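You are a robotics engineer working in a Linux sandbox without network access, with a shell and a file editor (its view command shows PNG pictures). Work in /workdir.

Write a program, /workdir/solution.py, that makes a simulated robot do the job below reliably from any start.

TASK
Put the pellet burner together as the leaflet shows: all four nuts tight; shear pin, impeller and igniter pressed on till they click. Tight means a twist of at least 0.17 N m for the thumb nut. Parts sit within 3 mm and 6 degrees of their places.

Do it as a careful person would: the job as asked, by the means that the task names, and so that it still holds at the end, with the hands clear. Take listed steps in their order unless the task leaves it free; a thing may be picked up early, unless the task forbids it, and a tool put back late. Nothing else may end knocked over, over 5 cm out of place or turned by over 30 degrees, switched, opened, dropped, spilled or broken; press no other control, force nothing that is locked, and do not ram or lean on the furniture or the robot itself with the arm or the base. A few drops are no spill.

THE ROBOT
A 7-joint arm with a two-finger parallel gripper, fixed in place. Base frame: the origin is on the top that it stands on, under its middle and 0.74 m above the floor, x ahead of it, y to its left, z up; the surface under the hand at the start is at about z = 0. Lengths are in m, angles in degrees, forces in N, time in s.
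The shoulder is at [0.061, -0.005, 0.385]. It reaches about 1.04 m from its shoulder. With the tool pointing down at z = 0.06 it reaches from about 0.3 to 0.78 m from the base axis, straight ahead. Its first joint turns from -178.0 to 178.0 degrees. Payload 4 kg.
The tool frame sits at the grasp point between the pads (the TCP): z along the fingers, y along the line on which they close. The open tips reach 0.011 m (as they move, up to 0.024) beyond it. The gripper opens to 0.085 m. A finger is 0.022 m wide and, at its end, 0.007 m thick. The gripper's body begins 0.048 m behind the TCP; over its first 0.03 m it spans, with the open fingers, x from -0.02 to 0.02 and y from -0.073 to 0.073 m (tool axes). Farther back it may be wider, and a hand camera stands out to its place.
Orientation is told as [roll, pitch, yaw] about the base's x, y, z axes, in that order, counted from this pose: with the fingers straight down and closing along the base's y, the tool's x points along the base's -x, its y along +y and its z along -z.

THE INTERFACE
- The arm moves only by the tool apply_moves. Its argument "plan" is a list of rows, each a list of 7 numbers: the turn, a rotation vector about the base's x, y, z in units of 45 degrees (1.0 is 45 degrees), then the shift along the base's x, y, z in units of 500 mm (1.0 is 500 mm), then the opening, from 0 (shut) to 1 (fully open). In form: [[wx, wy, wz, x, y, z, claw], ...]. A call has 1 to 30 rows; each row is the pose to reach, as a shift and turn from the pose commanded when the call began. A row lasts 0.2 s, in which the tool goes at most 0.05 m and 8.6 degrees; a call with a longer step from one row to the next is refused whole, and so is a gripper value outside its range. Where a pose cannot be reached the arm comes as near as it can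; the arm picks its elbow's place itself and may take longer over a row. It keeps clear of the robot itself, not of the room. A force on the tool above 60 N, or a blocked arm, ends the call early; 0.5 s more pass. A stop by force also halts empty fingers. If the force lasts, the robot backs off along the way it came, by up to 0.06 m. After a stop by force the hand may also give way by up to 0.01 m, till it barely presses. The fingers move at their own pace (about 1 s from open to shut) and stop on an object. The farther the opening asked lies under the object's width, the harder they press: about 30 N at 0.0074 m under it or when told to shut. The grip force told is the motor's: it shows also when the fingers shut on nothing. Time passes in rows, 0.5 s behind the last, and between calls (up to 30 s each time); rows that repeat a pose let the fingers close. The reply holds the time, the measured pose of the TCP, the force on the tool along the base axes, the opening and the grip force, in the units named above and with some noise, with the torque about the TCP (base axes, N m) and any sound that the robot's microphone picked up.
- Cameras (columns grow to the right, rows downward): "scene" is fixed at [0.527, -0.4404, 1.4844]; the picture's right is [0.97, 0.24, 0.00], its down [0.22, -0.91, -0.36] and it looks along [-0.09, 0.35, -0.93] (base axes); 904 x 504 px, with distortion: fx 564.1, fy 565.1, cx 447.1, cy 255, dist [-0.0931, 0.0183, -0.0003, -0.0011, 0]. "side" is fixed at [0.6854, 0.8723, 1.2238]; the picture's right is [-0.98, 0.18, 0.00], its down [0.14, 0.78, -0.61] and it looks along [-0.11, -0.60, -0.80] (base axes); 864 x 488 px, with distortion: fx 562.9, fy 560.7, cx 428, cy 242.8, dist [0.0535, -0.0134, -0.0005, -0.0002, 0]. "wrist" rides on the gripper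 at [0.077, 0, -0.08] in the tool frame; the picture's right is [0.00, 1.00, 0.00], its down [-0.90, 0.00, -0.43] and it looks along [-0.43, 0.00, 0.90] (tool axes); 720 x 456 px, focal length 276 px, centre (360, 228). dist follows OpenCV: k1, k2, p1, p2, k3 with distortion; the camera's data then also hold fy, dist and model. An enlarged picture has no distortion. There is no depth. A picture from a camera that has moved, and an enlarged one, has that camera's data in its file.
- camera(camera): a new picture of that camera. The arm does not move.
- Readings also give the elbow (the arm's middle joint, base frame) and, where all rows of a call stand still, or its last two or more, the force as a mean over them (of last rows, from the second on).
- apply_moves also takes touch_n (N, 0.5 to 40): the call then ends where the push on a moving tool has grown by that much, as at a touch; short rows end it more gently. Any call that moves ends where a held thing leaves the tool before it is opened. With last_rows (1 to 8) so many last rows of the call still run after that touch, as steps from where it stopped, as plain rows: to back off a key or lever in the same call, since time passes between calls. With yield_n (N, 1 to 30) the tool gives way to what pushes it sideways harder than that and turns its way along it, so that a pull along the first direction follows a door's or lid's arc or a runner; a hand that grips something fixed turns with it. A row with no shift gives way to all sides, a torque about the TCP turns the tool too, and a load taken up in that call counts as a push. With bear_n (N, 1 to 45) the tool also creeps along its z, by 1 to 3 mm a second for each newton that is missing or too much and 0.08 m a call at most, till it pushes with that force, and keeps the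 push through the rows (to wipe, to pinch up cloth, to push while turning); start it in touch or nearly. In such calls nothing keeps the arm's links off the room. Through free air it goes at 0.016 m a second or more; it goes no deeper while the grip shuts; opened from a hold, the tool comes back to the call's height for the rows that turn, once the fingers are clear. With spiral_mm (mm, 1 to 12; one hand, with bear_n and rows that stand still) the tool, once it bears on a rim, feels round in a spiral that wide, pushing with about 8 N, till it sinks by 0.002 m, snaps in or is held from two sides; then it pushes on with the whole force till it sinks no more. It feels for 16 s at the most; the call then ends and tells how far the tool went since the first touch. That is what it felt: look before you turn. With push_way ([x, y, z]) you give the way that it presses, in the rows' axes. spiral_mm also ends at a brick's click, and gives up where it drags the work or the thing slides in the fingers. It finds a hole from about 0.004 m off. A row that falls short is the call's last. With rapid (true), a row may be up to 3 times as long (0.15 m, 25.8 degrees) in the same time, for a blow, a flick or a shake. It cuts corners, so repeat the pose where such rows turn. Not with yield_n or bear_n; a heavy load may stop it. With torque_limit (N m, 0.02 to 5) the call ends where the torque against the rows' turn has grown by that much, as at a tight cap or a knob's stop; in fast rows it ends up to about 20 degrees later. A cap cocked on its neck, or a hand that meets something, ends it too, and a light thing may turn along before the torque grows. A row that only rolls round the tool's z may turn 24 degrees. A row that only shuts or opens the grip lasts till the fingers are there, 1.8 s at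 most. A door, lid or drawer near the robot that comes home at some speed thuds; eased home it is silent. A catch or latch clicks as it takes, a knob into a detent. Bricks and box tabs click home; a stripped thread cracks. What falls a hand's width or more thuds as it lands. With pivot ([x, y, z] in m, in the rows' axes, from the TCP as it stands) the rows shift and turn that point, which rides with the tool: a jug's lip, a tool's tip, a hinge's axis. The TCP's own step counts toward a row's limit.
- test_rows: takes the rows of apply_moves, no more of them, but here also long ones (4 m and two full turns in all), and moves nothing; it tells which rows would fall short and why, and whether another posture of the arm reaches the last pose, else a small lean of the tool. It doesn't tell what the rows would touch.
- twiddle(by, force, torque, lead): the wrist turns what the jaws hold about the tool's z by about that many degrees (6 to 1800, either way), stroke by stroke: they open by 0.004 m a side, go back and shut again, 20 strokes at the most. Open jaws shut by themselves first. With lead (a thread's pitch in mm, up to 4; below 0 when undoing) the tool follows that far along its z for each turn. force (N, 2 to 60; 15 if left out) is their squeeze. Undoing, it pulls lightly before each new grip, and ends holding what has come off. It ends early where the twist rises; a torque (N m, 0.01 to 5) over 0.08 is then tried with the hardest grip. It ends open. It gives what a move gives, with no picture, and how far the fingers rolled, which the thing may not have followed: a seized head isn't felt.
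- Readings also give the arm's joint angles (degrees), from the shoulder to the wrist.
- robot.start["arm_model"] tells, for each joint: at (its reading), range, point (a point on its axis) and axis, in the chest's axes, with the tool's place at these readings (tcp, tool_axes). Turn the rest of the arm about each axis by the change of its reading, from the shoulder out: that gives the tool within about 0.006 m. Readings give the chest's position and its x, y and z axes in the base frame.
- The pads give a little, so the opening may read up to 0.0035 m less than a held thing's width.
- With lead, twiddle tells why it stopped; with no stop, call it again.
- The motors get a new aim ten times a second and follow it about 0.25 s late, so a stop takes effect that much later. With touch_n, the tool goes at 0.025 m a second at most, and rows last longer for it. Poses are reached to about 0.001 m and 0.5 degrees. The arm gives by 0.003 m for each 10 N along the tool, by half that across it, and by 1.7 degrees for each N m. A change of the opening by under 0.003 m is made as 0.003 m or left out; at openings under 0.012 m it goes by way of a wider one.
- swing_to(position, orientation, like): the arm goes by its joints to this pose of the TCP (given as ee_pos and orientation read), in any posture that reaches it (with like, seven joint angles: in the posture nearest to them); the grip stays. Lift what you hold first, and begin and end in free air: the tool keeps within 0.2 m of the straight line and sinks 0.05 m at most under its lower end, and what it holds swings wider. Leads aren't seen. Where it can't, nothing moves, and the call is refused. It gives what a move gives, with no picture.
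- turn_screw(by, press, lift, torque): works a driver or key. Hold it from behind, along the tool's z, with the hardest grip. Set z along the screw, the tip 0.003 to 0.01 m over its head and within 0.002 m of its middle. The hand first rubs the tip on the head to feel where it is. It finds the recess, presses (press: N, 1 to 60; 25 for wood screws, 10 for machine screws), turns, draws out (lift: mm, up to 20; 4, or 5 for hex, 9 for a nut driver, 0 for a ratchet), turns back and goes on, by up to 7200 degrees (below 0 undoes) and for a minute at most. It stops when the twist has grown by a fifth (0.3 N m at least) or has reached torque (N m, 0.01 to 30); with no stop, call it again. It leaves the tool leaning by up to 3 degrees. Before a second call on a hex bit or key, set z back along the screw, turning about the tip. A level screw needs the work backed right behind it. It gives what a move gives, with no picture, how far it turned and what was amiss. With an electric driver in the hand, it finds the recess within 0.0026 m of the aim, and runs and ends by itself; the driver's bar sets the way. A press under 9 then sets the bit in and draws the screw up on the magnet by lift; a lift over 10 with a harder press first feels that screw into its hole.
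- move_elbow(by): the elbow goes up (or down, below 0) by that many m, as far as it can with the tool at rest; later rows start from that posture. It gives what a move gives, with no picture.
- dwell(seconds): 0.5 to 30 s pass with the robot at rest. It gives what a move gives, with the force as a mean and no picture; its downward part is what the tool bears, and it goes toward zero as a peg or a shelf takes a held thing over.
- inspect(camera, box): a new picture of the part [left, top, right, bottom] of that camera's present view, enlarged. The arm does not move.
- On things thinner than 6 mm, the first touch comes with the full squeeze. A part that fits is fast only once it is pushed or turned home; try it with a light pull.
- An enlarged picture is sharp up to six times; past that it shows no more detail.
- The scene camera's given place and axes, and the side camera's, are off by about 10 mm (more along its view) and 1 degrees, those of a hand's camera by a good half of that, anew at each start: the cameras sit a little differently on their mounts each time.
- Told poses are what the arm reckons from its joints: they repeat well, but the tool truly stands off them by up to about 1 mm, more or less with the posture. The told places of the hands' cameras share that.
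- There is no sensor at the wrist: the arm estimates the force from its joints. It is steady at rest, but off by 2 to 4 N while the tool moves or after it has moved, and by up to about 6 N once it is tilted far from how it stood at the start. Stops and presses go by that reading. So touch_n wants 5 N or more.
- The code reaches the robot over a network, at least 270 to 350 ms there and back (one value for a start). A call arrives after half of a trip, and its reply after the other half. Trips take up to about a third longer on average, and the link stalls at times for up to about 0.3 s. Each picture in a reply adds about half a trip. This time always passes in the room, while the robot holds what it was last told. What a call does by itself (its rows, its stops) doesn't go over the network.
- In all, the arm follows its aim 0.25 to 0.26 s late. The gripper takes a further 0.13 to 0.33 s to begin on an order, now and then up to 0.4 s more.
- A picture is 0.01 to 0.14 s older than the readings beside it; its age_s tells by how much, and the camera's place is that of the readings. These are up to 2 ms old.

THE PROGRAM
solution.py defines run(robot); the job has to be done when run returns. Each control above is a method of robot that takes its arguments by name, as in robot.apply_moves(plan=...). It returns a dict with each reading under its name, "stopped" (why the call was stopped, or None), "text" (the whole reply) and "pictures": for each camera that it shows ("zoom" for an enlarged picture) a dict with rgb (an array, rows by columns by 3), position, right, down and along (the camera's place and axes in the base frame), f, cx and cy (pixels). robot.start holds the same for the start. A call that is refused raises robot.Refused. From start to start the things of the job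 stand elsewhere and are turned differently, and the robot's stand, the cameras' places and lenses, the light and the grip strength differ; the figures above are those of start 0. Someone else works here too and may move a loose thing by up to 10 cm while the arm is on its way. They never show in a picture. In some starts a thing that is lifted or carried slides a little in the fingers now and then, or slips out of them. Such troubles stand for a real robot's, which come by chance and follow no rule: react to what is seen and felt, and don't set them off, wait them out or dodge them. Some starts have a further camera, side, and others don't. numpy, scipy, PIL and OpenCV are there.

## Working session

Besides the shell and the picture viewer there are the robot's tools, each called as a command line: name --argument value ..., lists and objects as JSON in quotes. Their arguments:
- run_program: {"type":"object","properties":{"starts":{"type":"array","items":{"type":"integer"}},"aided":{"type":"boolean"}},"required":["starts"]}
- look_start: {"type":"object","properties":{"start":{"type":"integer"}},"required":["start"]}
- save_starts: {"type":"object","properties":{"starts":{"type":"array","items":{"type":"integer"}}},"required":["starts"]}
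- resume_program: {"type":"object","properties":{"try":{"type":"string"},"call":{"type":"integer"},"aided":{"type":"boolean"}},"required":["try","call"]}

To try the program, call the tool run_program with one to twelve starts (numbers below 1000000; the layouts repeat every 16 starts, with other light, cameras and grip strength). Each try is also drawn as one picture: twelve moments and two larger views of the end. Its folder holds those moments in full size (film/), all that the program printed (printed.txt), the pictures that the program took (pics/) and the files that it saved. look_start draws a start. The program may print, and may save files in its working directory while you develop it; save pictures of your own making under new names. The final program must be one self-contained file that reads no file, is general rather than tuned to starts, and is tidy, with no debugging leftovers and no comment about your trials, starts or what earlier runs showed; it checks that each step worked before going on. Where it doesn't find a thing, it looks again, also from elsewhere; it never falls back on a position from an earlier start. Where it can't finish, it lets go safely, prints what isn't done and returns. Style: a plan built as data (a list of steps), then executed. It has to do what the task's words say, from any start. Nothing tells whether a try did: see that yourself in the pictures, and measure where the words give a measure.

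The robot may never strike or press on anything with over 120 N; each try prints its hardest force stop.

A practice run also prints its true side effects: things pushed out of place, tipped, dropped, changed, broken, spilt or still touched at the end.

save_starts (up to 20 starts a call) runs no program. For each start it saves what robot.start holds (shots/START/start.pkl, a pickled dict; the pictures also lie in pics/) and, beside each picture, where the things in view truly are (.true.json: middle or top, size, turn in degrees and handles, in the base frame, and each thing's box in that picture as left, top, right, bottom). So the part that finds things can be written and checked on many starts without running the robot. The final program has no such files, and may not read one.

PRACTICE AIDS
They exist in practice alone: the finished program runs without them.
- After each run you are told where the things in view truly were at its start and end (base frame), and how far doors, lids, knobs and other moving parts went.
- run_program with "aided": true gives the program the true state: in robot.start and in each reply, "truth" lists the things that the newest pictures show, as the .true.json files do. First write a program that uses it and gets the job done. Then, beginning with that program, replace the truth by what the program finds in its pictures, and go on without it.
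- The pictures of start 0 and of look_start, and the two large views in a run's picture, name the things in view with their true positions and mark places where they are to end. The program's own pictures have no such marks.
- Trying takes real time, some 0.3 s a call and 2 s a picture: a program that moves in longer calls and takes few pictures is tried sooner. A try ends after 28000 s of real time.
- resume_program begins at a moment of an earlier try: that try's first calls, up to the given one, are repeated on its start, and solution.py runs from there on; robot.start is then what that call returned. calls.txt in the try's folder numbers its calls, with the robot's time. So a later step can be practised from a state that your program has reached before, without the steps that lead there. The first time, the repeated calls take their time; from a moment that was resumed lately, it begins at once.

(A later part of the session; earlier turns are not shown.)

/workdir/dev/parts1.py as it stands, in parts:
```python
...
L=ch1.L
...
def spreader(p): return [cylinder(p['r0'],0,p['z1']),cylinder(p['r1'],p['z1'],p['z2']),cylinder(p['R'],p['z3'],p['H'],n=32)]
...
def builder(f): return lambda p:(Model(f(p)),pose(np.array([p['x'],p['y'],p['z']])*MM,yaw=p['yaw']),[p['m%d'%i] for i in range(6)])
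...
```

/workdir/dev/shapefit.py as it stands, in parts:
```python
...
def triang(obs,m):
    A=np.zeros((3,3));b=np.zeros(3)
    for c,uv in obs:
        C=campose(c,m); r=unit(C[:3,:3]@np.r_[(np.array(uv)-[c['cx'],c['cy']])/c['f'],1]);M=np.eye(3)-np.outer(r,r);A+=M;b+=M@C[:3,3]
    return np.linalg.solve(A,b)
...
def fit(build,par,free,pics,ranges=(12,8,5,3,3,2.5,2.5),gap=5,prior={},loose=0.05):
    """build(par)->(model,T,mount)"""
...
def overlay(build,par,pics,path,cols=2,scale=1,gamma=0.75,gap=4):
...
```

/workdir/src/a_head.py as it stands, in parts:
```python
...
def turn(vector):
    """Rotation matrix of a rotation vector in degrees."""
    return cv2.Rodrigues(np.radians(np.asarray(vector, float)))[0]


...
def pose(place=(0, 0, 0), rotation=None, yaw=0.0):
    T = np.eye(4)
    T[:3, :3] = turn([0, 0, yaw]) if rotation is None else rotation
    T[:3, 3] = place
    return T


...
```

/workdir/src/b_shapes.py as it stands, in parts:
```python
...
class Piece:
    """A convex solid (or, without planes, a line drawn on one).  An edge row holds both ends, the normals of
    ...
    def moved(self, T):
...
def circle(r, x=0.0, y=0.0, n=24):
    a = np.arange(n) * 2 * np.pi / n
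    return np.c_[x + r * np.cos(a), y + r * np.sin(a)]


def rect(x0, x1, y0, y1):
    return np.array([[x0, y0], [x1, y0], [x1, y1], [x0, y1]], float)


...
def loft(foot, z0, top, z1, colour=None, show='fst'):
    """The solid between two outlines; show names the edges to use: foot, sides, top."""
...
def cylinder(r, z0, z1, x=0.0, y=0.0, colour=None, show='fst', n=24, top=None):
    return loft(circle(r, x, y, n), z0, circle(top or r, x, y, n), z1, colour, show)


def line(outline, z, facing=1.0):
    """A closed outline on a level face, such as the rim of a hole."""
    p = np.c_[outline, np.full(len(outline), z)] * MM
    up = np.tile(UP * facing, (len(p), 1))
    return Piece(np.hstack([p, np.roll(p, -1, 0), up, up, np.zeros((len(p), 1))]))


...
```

View /tmp/a.png

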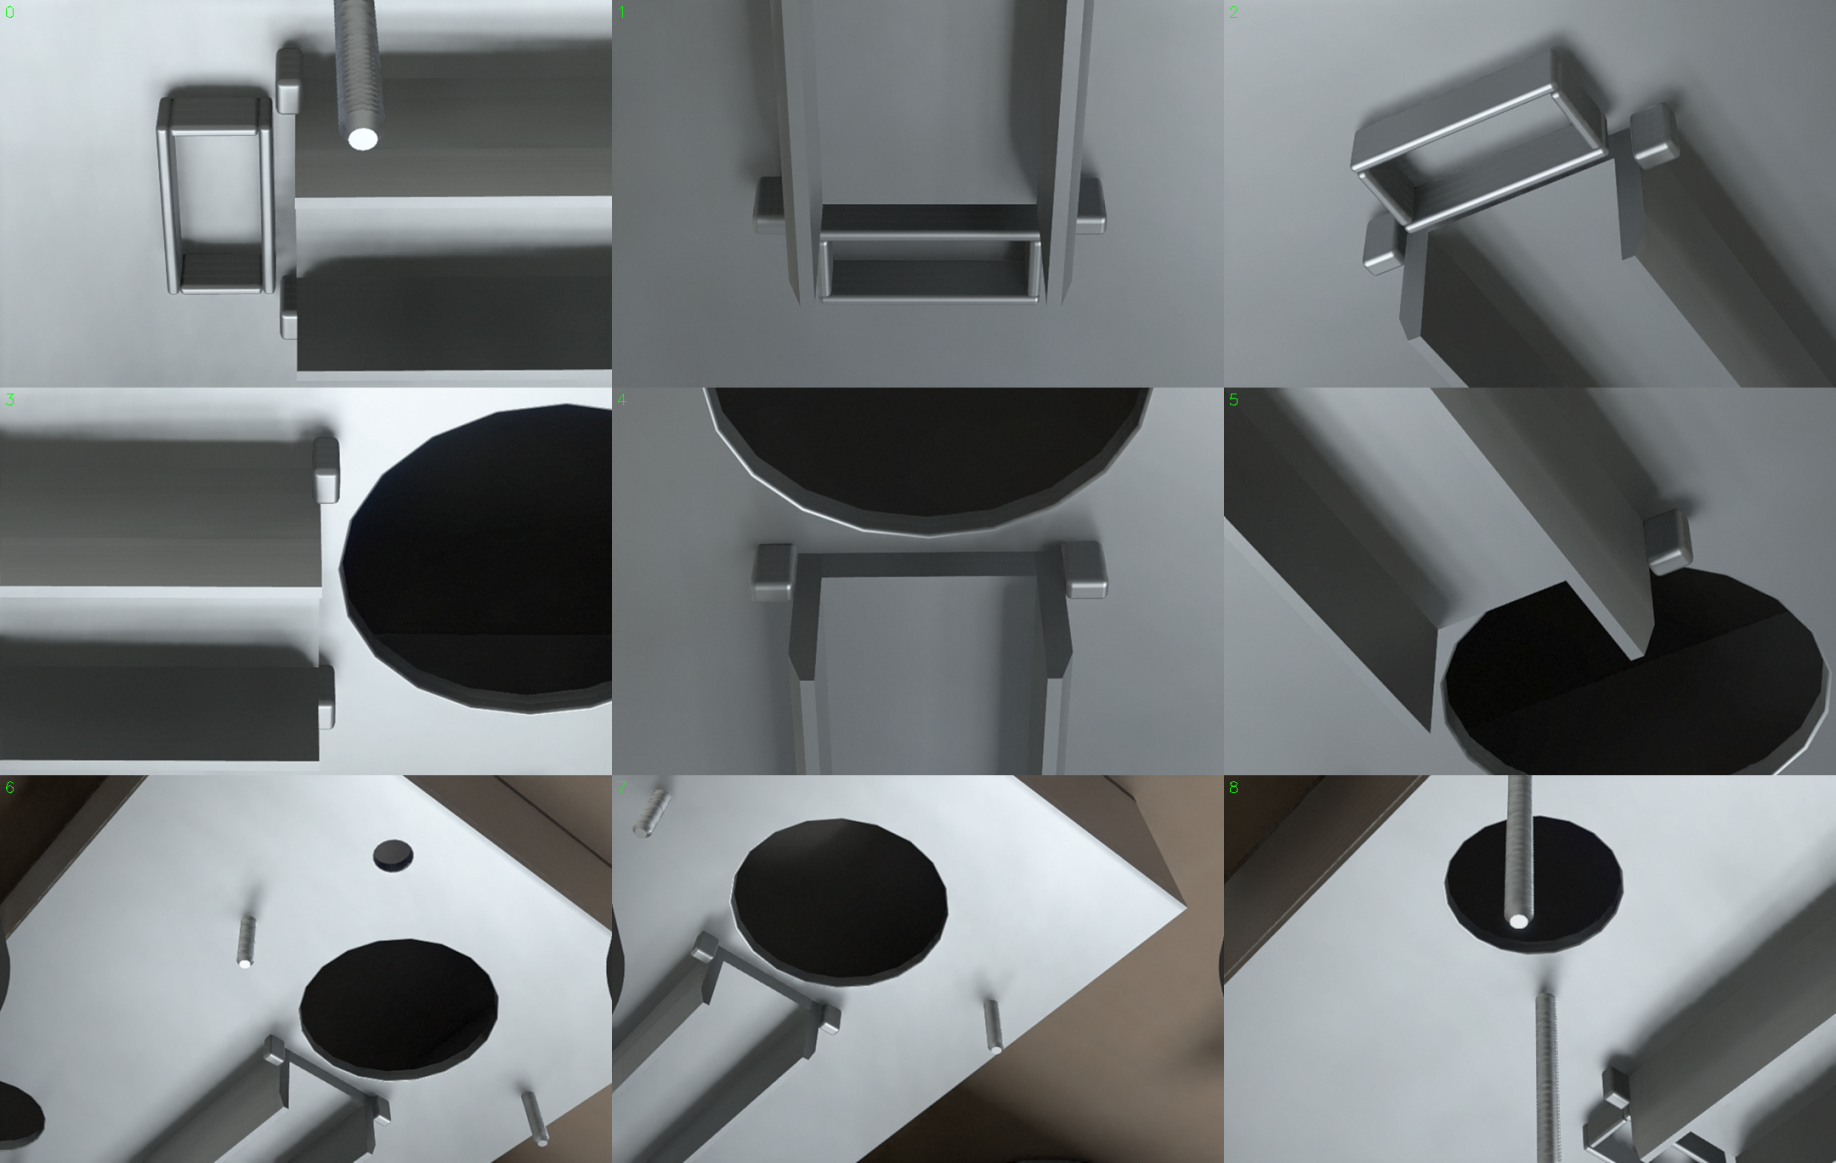

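View /tmp/b.png

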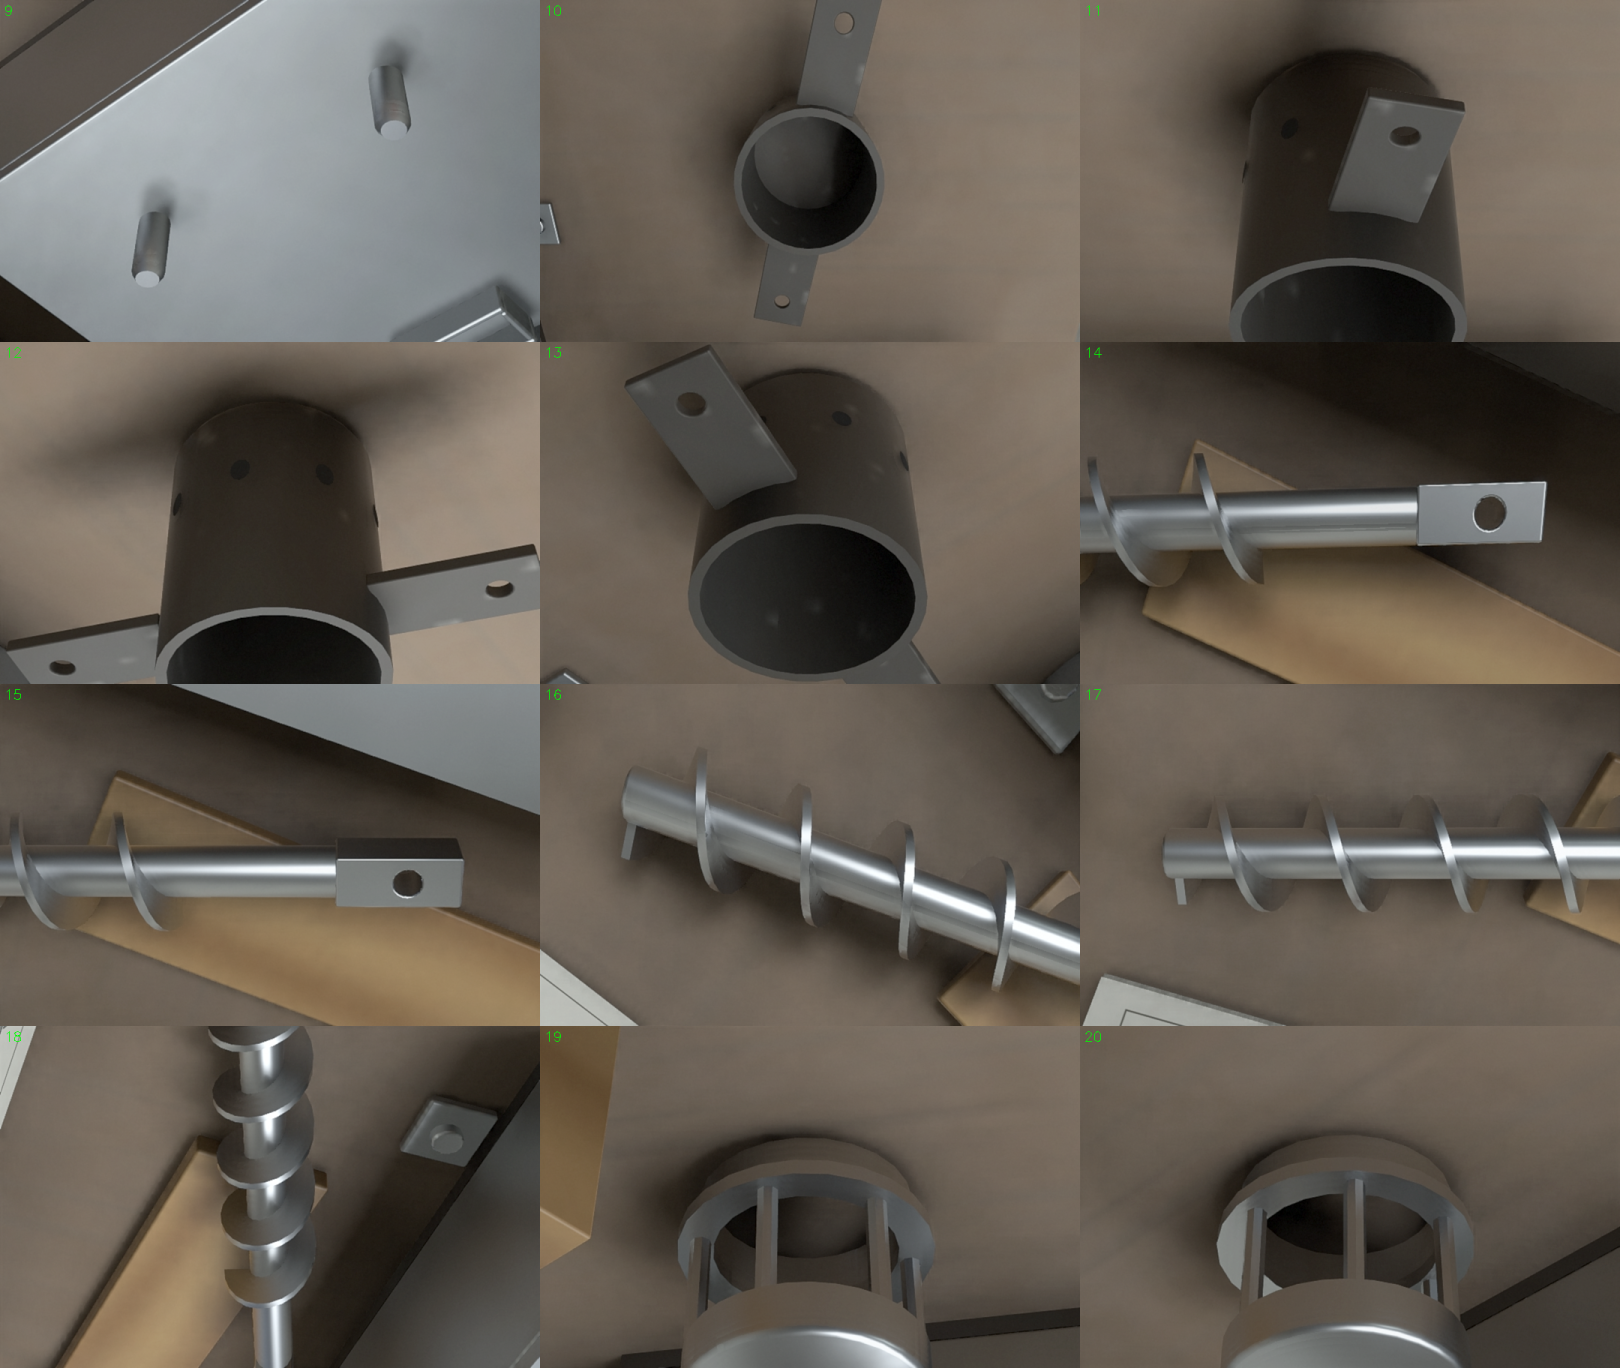

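View /tmp/c.png

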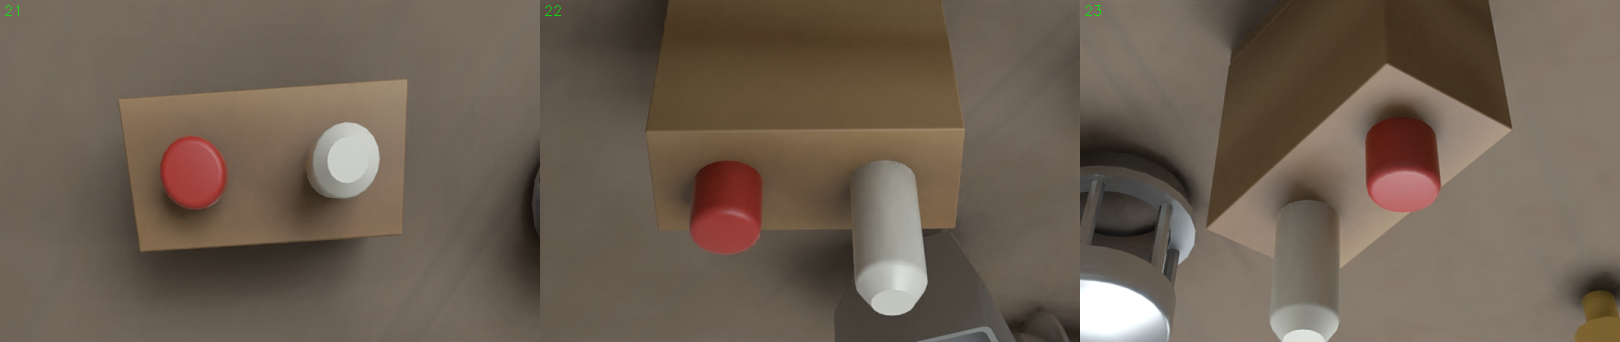

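```bash
cd /workdir/dev; cat > parts3.py <<'E'
from parts1 import *
L2=pickle.load(open('../runs/005_start1/log.pkl','rb'))
for i,c in enumerate(L2): c['key']=f'j{i}'
m=[-1.07,-2.18,15.33,0.12,-0.09,0.07]
M={'m%d'%i:m[i] for i in range(6)}
def chassis(p):
    P=ch1.chassis(p); ay=p['ay']
    for s in (-1,1):
        lo,hi=sorted((ay+s*p['ti'],ay+s*p['to'])); l2,h2=sorted((ay+s*p['ti'],ay+s*p['tt']))
        P+=[box(p['t0'],p['t1'],lo,hi,0,p['tz'],show='s'),loft(rect(p['t0'],p['t1'],lo,hi),p['tz'],rect(p['t0'],p['t1'],l2,h2),p['tH'],show='st')]
        lo,hi=sorted((ay+s*p['c0'],ay+s*p['c1']))
        P+=[box(p['a0'],p['a1'],lo,hi,0,p['cz'],show='st'),box(p['b0'],p['b1'],lo,hi,0,p['cz'],show='st')]
    P+=[box(p['t0'],p['t1'],ay-p['ti'],ay+p['ti'],0,p['tf'],show='t'),box(p['q0'],p['q1'],ay-p['qy'],ay+p['qy'],0,p['qz']),line(rect(p['q0']+p['qt'],p['q1']-p['qt'],ay-p['qy']+p['qt'],ay+p['qy']-p['qt']),p['qz'])]
    return P
def pot(p): return [cylinder(p['r0'],0,p['z1'],top=p['R'],show='f',n=32),cylinder(p['R'],p['z1'],p['H'],show='st',n=32),line(circle(p['ri'],n=32),p['H']),box(-p['w'],p['w'],-p['l'],p['l'],p['e0'],p['e1'])]+[line(circle(p['hr'],0,s*p['d'],12),p['e1']) for s in (-1,1)]
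def stand(p): return [box(-p['a'],p['a'],-p['b'],p['b'],0,p['H']),cylinder(p['pr'],p['H'],p['pH'],p['px'],0),cylinder(p['ir'],p['H'],p['iz'],p['ix'],0,show='fs'),cylinder(p['ir'],p['iz'],p['iH'],p['ix'],0,top=p['it'],show='fst')]
ALONG=pose(rotation=turn([0,90,0]))
def helix(r,x0,pitch,turns,phase):
    t=np.linspace(0,turns,int(turns*20)+1); a=np.radians(phase)+2*np.pi*t*HAND
    n=np.c_[0*a,np.cos(a),np.sin(a)]; p=(n*r+np.c_[x0+pitch*t,0*a,0*a])*MM
    return Piece(np.hstack([p[:-1],p[1:],n[:-1],n[1:],np.zeros((len(t)-1,1))]))
HAND=1
def auger(p):
    P=[box(p['x0'],p['x1'],-p['w'],p['w'],-p['h'],p['h']),cylinder(p['r'],p['x1'],p['x2'],show='st').moved(ALONG),line(circle(p['hr'],0,0,12),p['h'])]
    P+=[helix(p['R'],p['f0']+d,p['pitch'],5,p['ph']) for d in (0,p['ft'])]
    T=pose(rotation=turn([0,p['pit'],0])@turn([p['roll'],0,0]))
    return [q.moved(T) for q in P]
if __name__=='__main__':
    p=pickle.load(open('ch1.pkl','rb')); p.update(M,z=60,sd=62,sh=17,ti=15.5,to=19.5,tt=17.5,t0=-44,t1=76,tz=20,tH=25,c0=19,c1=25,a0=-47,a1=-43,b0=75,b1=79,cz=10,tf=4,q0=-66,q1=-48,qy=18,qz=8,qt=2)
    b=builder(chassis); pics=L[:12]+L2[:10]; sh=[k for k in p if k[0]!='m' and k[0]!='k']
    p=fit(b,p,'q0 q1 qy t0 t1 tH sh sd'.split(),pics,ranges=(25,20,14,10))
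    p=fit(b,p,sh,pics,ranges=(12,10,8,5,4,3,3),loose=0.1)
    overlay(b,p,[L2[i] for i in (0,1,2,3,4,6)],'/tmp/a.png'); pickle.dump(p,open('ch2.pkl','wb'))
    b=builder(pot); p=dict(M,x=37,y=-246,z=0,yaw=167,r0=28,z1=4,R=31,H=59,ri=28,w=11,l=74,e0=41,e1=45,hr=3.5,d=62); pics=L2[10:14]
    p=fit(b,p,'x y yaw e0 e1'.split(),pics,ranges=(25,20,12,8))
    p=fit(b,p,[k for k in p if k[0] not in 'mj' and k!='z'],pics,ranges=(12,10,8,5,4,3,3)); overlay(b,p,pics,'/tmp/b.png',scale=.8)
    b=builder(stand); p=dict(M,x=397,y=-430,z=0,yaw=-57,a=40,b=20,H=56,pr=9,pH=69,px=20,ir=8.5,iz=80,ix=-20,iH=84,it=5); pics=L2[21:24]+L[45:49]
    p=fit(b,p,'x y yaw'.split(),pics,ranges=(25,20,12,8))
    p=fit(b,p,[k for k in p if k[0] not in 'mjk' and k!='z'],pics,ranges=(12,10,8,5,4,3,3))
    b=builder(spreader); p=dict(M,x=335.5,y=-316,z=0,yaw=-80,r0=26,z1=8,r1=31,z2=12,R=27.5,z3=36,H=46); pics=L2[19:21]+L[12:15]
    p=fit(b,p,[k for k in p if k[0] not in 'mjk' and k!='z'],pics,ranges=(12,10,8,5,4,3,3)); overlay(b,p,pics[:4],'/tmp/c.png',scale=.8)
    print(triang([(L2[14],((1490-1080)/.75,(513-342)/.75)),(L2[15],(408/.75,(884-684)/.75))],m)*1000)
    print(triang([(L2[16],((626-540)/.75,(792-684)/.75)),(L2[17],((1165-1080)/.75,(853-684)/.75))],m)*1000)
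E
python3 parts3.py
```

```text
n 10881 inl 0.42 med 0.88 q0=-66.41 q1=-49.25 qy=17.91 t0=-43.83 t1=76.34 tH=20.49 sh=17.28 sd=62.23
n 10850 inl 0.57 med 0.36 x=299.34 y=-79.48 z=60.00 yaw=-89.96 hl=180.38 hw=97.89 fr=20.24 fx=-19.72 fy=60.84 pr=32.63 px=112.32 ay=-17.43 ir=5.74 ix=158.62 iy=27.65 gr=3.99 gh=16.13 gx=-145.60 gd=36.09 sr=2.47 sh=17.26 sd=62.29 fh=45.71 fd=24.55 ti=15.68 to=20.42 tt=17.77 t0=-42.69 t1=76.54 tz=17.92 tH=19.92 c0=19.36 c1=26.00 a0=-45.52 a1=-42.19 b0=75.87 b1=79.24 cz=10.74 tf=4.94 q0=-66.80 q1=-49.79 qy=17.36 qz=6.73 qt=2.00
n 2139 inl 0.63 med 0.65 x=37.22 y=-246.93 yaw=167.36 e0=45.00 e1=45.01
n 2064 inl 0.65 med 0.31 x=37.18 y=-246.58 yaw=167.35 r0=27.96 z1=4.00? R=31.17 H=59.33 ri=28.05 w=12.17 l=74.65 e0=45.74 e1=45.76 hr=3.59 d=62.51
n 3099 inl 0.64 med 0.68 x=397.02 y=-430.68 yaw=-56.54
n 3112 inl 0.59 med 0.48 x=396.95 y=-430.54 yaw=-56.54 a=39.79 b=20.13 H=55.98 pr=8.82 pH=68.46 px=20.12 ir=8.60 iz=80.57 ix=-20.01 iH=84.55 it=5.13
n 2322 inl 0.57 med 0.37 x=335.61 y=-316.54 yaw=-79.57 r0=25.94 z1=8.77 r1=31.20 z2=11.84 R=27.43 z3=37.03 H=42.21
[ 428.33  -109.038   30.861]
[ 493.067 -271.755   13.326]
```

View /tmp/a.png

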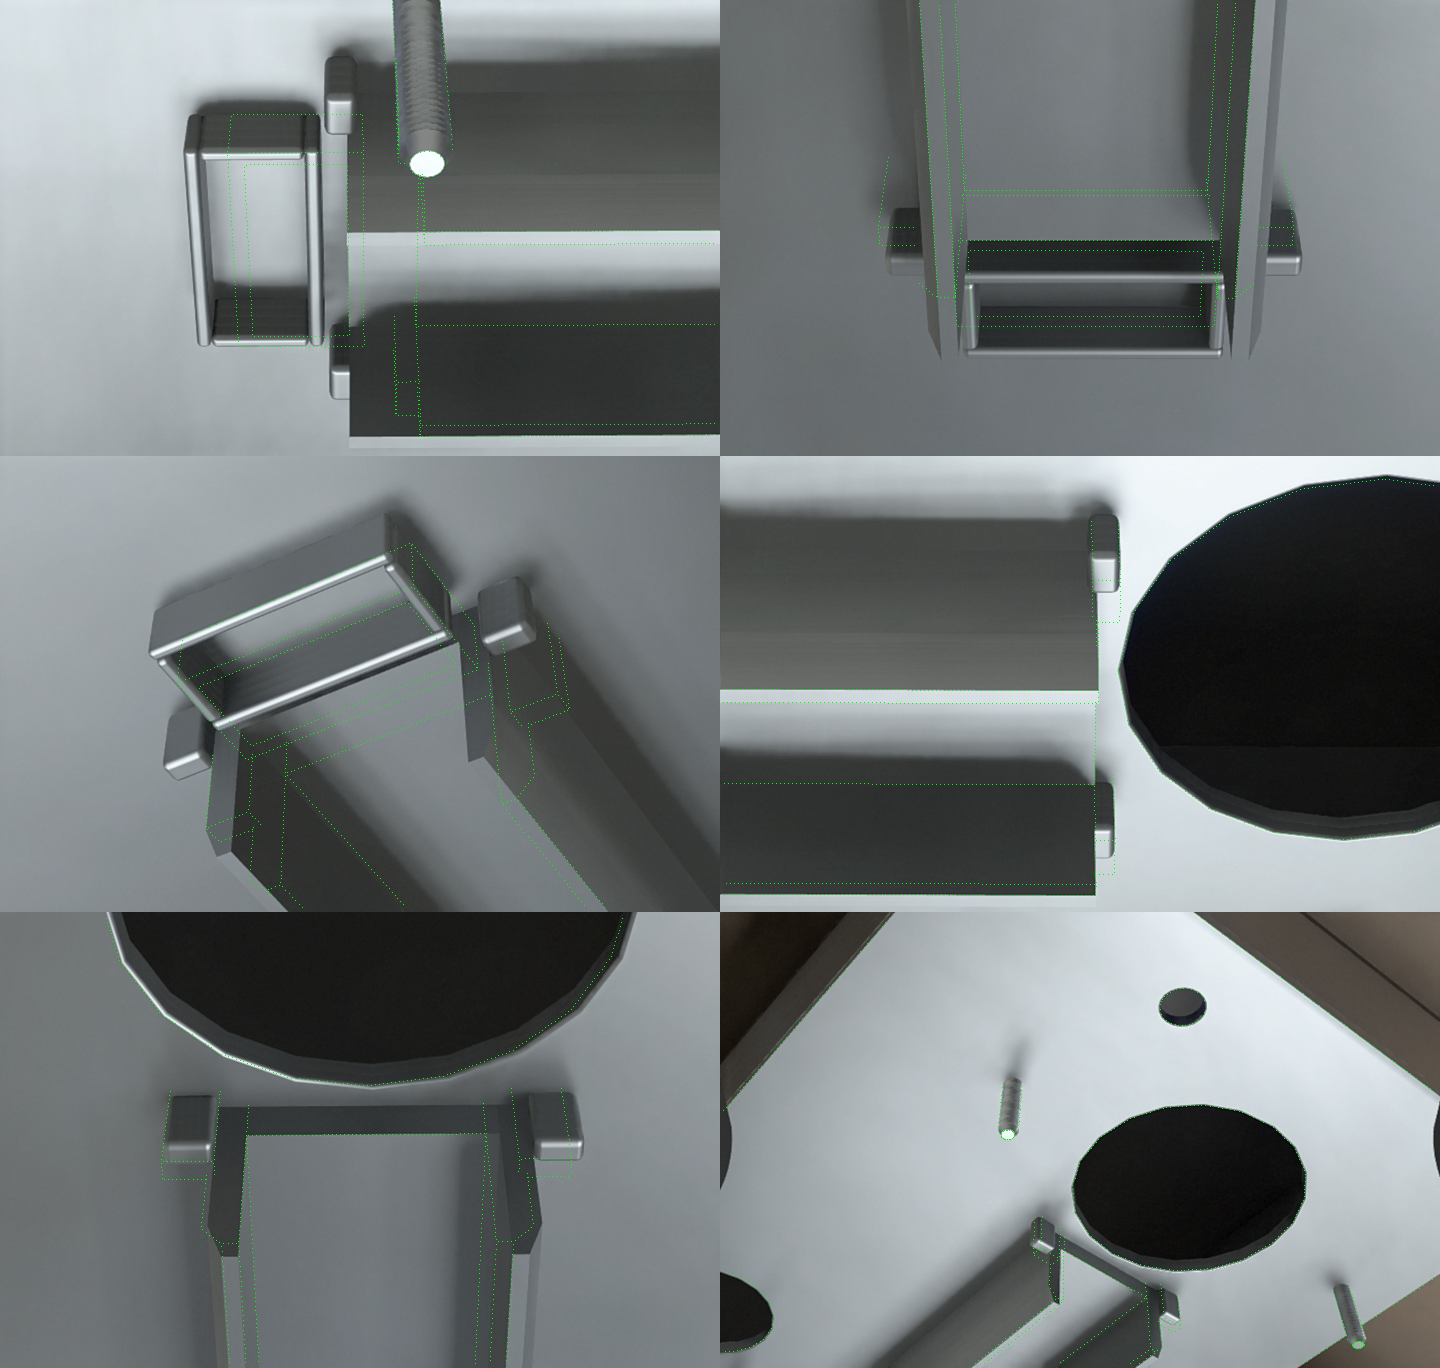

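```bash
cd /workdir/dev; cat > parts4.py <<'E'
from parts3 import *
import parts3
p=pickle.load(open('ch2.pkl','rb')); p.update(t0=-51.6,q0=-71.7,q1=-54.7,a0=-54.5,a1=-51,tH=22,tz=18,ti=17,tt=19,to=20.5,c0=20,c1=26,cz=8,qz=7)
b=builder(chassis); pics=L[:12]+L2[:10]; sh=[k for k in p if k[0] not in 'mkj']
p=fit(b,p,sh,pics,ranges=(10,8,5,4,3,3),loose=0.1)
overlay(b,p,[L2[i] for i in (0,2,3,4)],'/tmp/a.png',scale=.8); pickle.dump(p,open('ch3.pkl','wb'))
b=builder(auger); pics=L2[14:19]+L[30:31]
best=None
for hand in (1,-1):
  parts3.HAND=hand
  for ph in (0,180):
    p=dict(M,x=428.3,y=-109,z=25.4,yaw=-68.3,pit=4,roll=0,x0=-10.5,x1=13.5,x2=176,w=5.5,h=5.5,r=5.5,hr=3.2,R=14,f0=56,pitch=23,ph=ph,ft=1.8)
    p=fit(b,p,'x y z yaw pit roll f0 pitch'.split(),pics,ranges=(30,20,12,8))
    p=fit(b,p,[k for k in p if k[0] not in 'mjk' and k!='ph'],pics,ranges=(10,8,5,4,3,3))
    overlay(b,p,pics[:4],f'/tmp/au{hand}_{ph}.png',scale=.8)
E
python3 parts4.py
```

```text
n 11075 inl 0.77 med 0.29 x=299.08 y=-79.58 z=59.69 yaw=-89.96 hl=180.43 hw=97.96 fr=20.35 fx=-19.96 fy=60.79 pr=32.77 px=112.28 ay=-17.51 ir=5.77 ix=158.69 iy=27.73 gr=4.00 gh=16.13 gx=-145.55 gd=36.17 sr=2.48 sh=17.25 sd=62.44 fh=46.01 fd=24.65 ti=16.57 to=20.63 tt=18.68 t0=-52.17 t1=76.23 tz=17.35 tH=21.23 c0=21.07 c1=26.48 a0=-54.91 a1=-51.38 b0=75.39 b1=78.93 cz=8.01 tf=4.66 q0=-72.05 q1=-55.80 qy=17.09 qz=7.01 qt=0.84
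n 2972 inl 0.36 med 1.21 x=427.81 y=-107.73 z=25.76 yaw=-68.18 pit=3.91 roll=-0.77 f0=53.31 pitch=23.91
n 2973 inl 0.67 med 0.41 x=428.40 y=-108.63 z=24.71 yaw=-68.34 pit=3.52 roll=0.05 x0=-11.76 x1=15.52 x2=174.53 w=6.00 h=5.67 r=5.89 hr=3.37 R=13.85 f0=51.86 pitch=23.99 ft=2.13
n 2909 inl 0.18 med 2.08 x=427.72 y=-107.55 z=25.39 yaw=-68.04 pit=3.94 roll=-0.84 f0=58.03 pitch=23.19
n 2881 inl 0.35 med 0.43 x=428.40 y=-108.55 z=24.43 yaw=-68.36 pit=3.53 roll=0.42 x0=-11.89 x1=14.58 x2=174.66 w=5.99 h=5.75 r=5.91 hr=3.36 R=13.63 f0=57.28 pitch=23.20 ft=1.77
n 2911 inl 0.19 med 2.22 x=428.17 y=-107.47 z=25.51 yaw=-68.26 pit=4.17 roll=5.66 f0=59.21 pitch=22.48
n 2891 inl 0.36 med 0.55 x=428.48 y=-108.50 z=24.23 yaw=-68.37 pit=3.53 roll=0.66 x0=-11.90 x1=12.95 x2=174.70 w=5.99 h=5.81 r=5.92 hr=3.36 R=13.86 f0=58.41 pitch=22.40 ft=1.82
n 3009 inl 0.2 med 2.23 x=427.76 y=-107.61 z=26.15 yaw=-68.06 pit=4.07 roll=-0.69 f0=56.97 pitch=23.36
n 3042 inl 0.35 med 0.5 x=428.39 y=-108.57 z=24.45 yaw=-68.35 pit=3.52 roll=0.39 x0=-11.89 x1=14.37 x2=174.61 w=5.99 h=5.75 r=5.90 hr=3.36 R=14.23 f0=55.48 pitch=23.41 ft=1.97
```

```bash
cd /workdir/dev; python3 -c "
import cv2,numpy as np
cv2.imwrite('/tmp/b.png',np.vstack([cv2.imread('/tmp/a.png'),cv2.imread('/tmp/au1_0.png')]))
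im=[cv2.resize(cv2.imread('../shots/%d/pics/000_scene.png'%i)[y:y+170,x:x+170],None,fx=3,fy=3,interpolation=cv2.INTER_CUBIC) for i,x,y in ((4,190,90),(8,230,90),(12,270,0),(14,300,140),(15,240,180),(13,130,160))]
cv2.imwrite('/tmp/c.png',(255*(np.vstack([np.hstack(im[:3]),np.hstack(im[3:])])/255.)**.6).astype(np.uint8))
"
```

```text
(no output)
```

View /tmp/b.png

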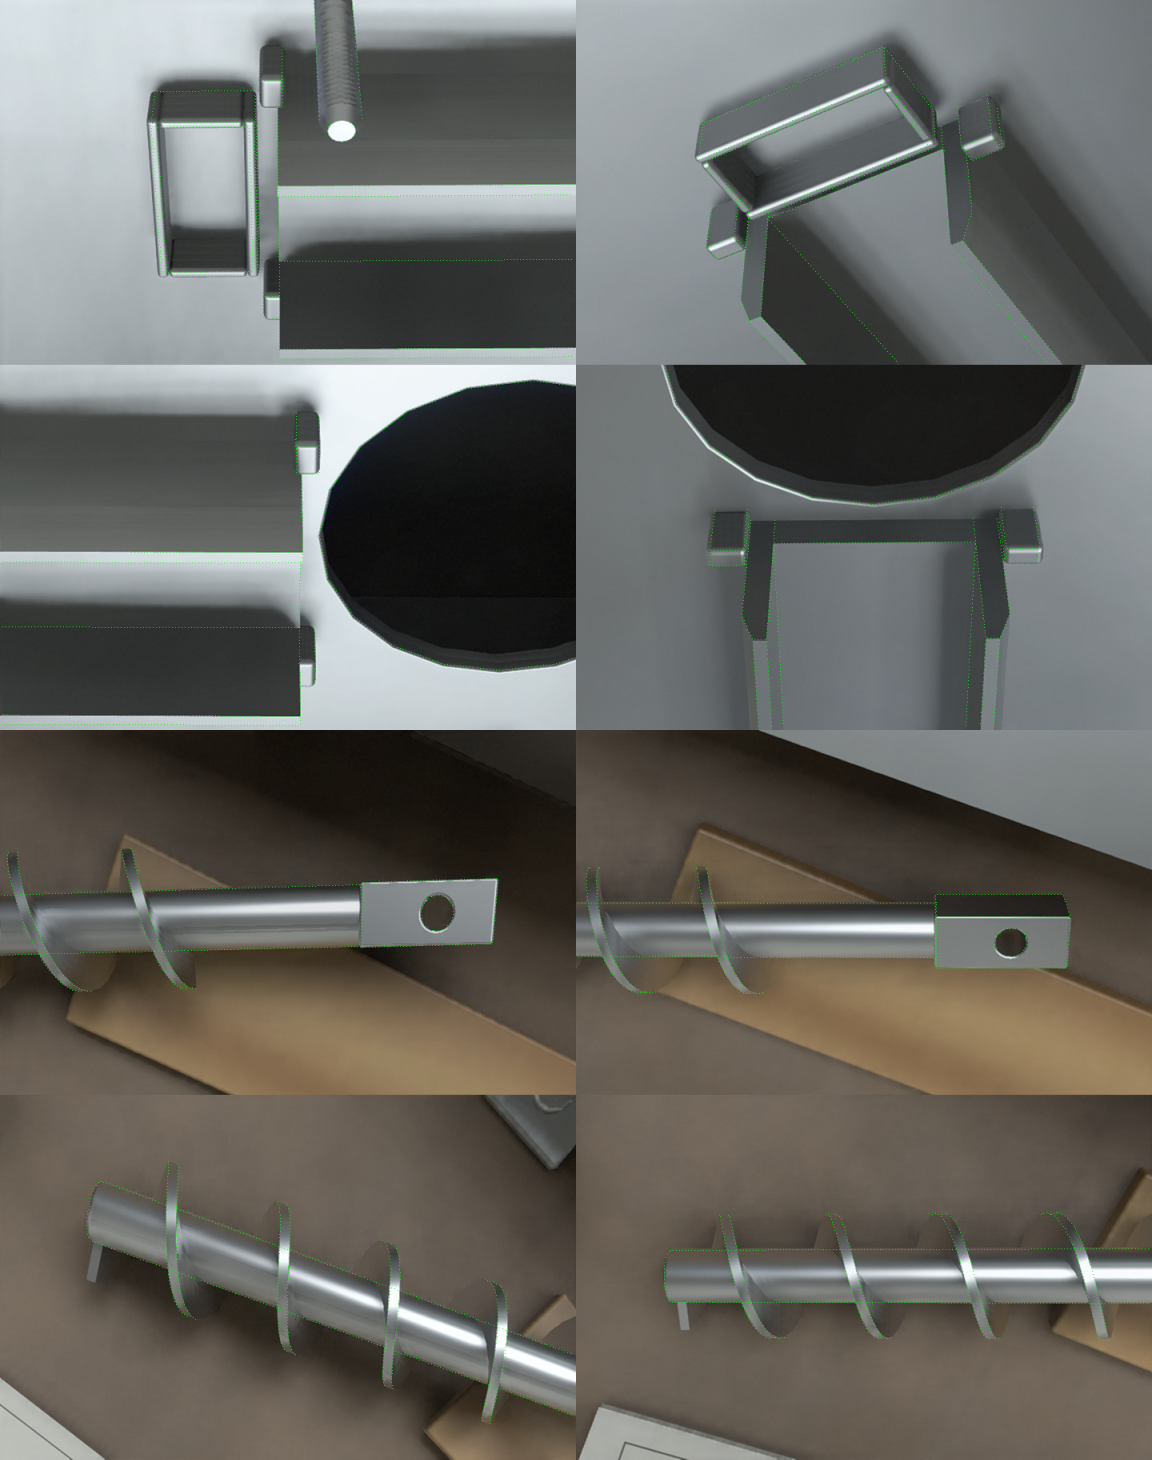

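View /tmp/c.png

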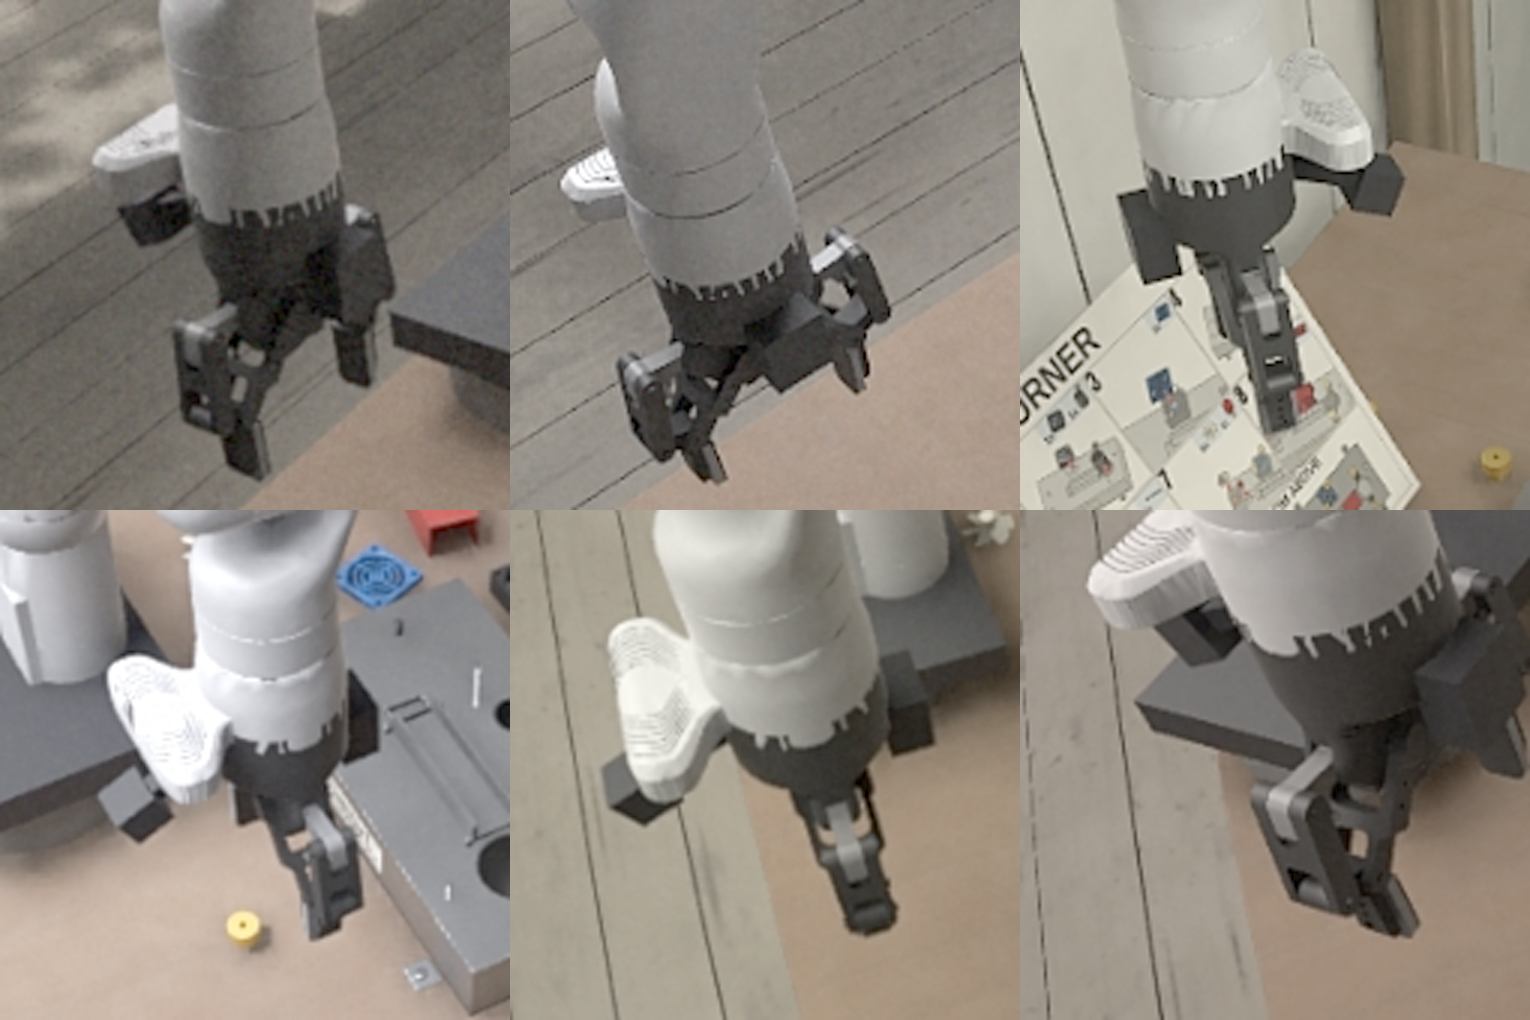

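```bash
cd /workdir/dev; cat > parts5.py <<'E'
from parts3 import *
P=pickle.load(open('parts.pkl','rb')); ims=[]
def go(n,f,pics,upd,ranges=(12,10,8,5,4,3,3),show=(0,1)):
    p=dict(P.get(n,{})); p={k:v for k,v in p.items() if not(k[0]=='k' and k[1].isdigit())}; p.update(M,z=0); p.update(upd); b=builder(f)
    print(n); p=fit(b,p,[k for k in p if k not in M and k!='z'],pics,ranges=ranges,loose=0.1)
    overlay(b,p,[pics[i] for i in show],'/tmp/t.png',scale=.85); ims.append(cv2.imread('/tmp/t.png'))
go('funnel',funnel,L[37:41],dict(n=12,z1=7,n2=15,z2=32),show=(1,2))
go('impeller',impeller,L[49:53],dict(t=1,ang=33,bz=5,x1=26),show=(0,1))
go('guard',guard,L[20:22],dict(H=7.5))
def spreader2(p): return spreader(p)+[cylinder(p['R'],p['H'],p['H2'],top=p['rt'],show='')]
go('spreader',spreader,L2[19:21]+L[12:15],dict(z3=34,H=44,r0=26.5,z1=8,z2=11.5),show=(0,3))
cv2.imwrite('/tmp/a.png',np.vstack(ims))
go('fan',fan,L[16:20],dict(b=10,bz=24))
go('pot',pot,L2[10:14],dict(x=37.2,y=-246.6,yaw=167.35,r0=28,z1=5,R=31,H=59,ri=28,w=12,l=74,e0=42.5,e1=45.7,hr=3.5,d=62.4),ranges=(6,4,3,3))
E
python3 parts5.py
```

```text
funnel
n 2224 inl 0.66 med 0.25 n=10.60 z1=-1.24 n2=9.66 a=26.13 z2=32.06 H=46.15 i=23.99 x=473.75 y=-330.57 yaw=145.00
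impeller
n 2474 inl 0.86 med 0.24 r=8.01 H=21.11 x0=6.98 x1=26.19 w=7.06 t=0.88 bz=4.80 ang=29.65 x=341.18 y=283.65 yaw=-150.81
guard
n 2322 inl 0.79 med 0.21 h=30.18 H=6.79 R=26.00 hr=3.50 d=24.71 r1=21.40 r2=18.76 r3=14.37 r4=11.73 x=200.02 y=242.98 yaw=-37.62
spreader
n 2337 inl 0.68 med 0.35 r0=26.06 z1=8.52 r1=31.18 z2=11.59 R=27.45 z3=31.80 H=42.07 x=335.86 y=-316.63 yaw=-79.59
fan
n 2414 inl 0.77 med 0.36 h=30.06 H=24.72 R=26.90 b=10.00? bz=24.00? hr=3.50 d=24.64 x=319.07 y=178.68 yaw=153.64
pot
n 2086 inl 0.81 med 0.31 x=37.14 y=-246.98 yaw=167.34 r0=27.92 z1=5.00? R=31.15 H=59.41 ri=28.00 w=12.03 l=74.31 e0=48.19 e1=45.68 hr=3.65 d=62.26
```

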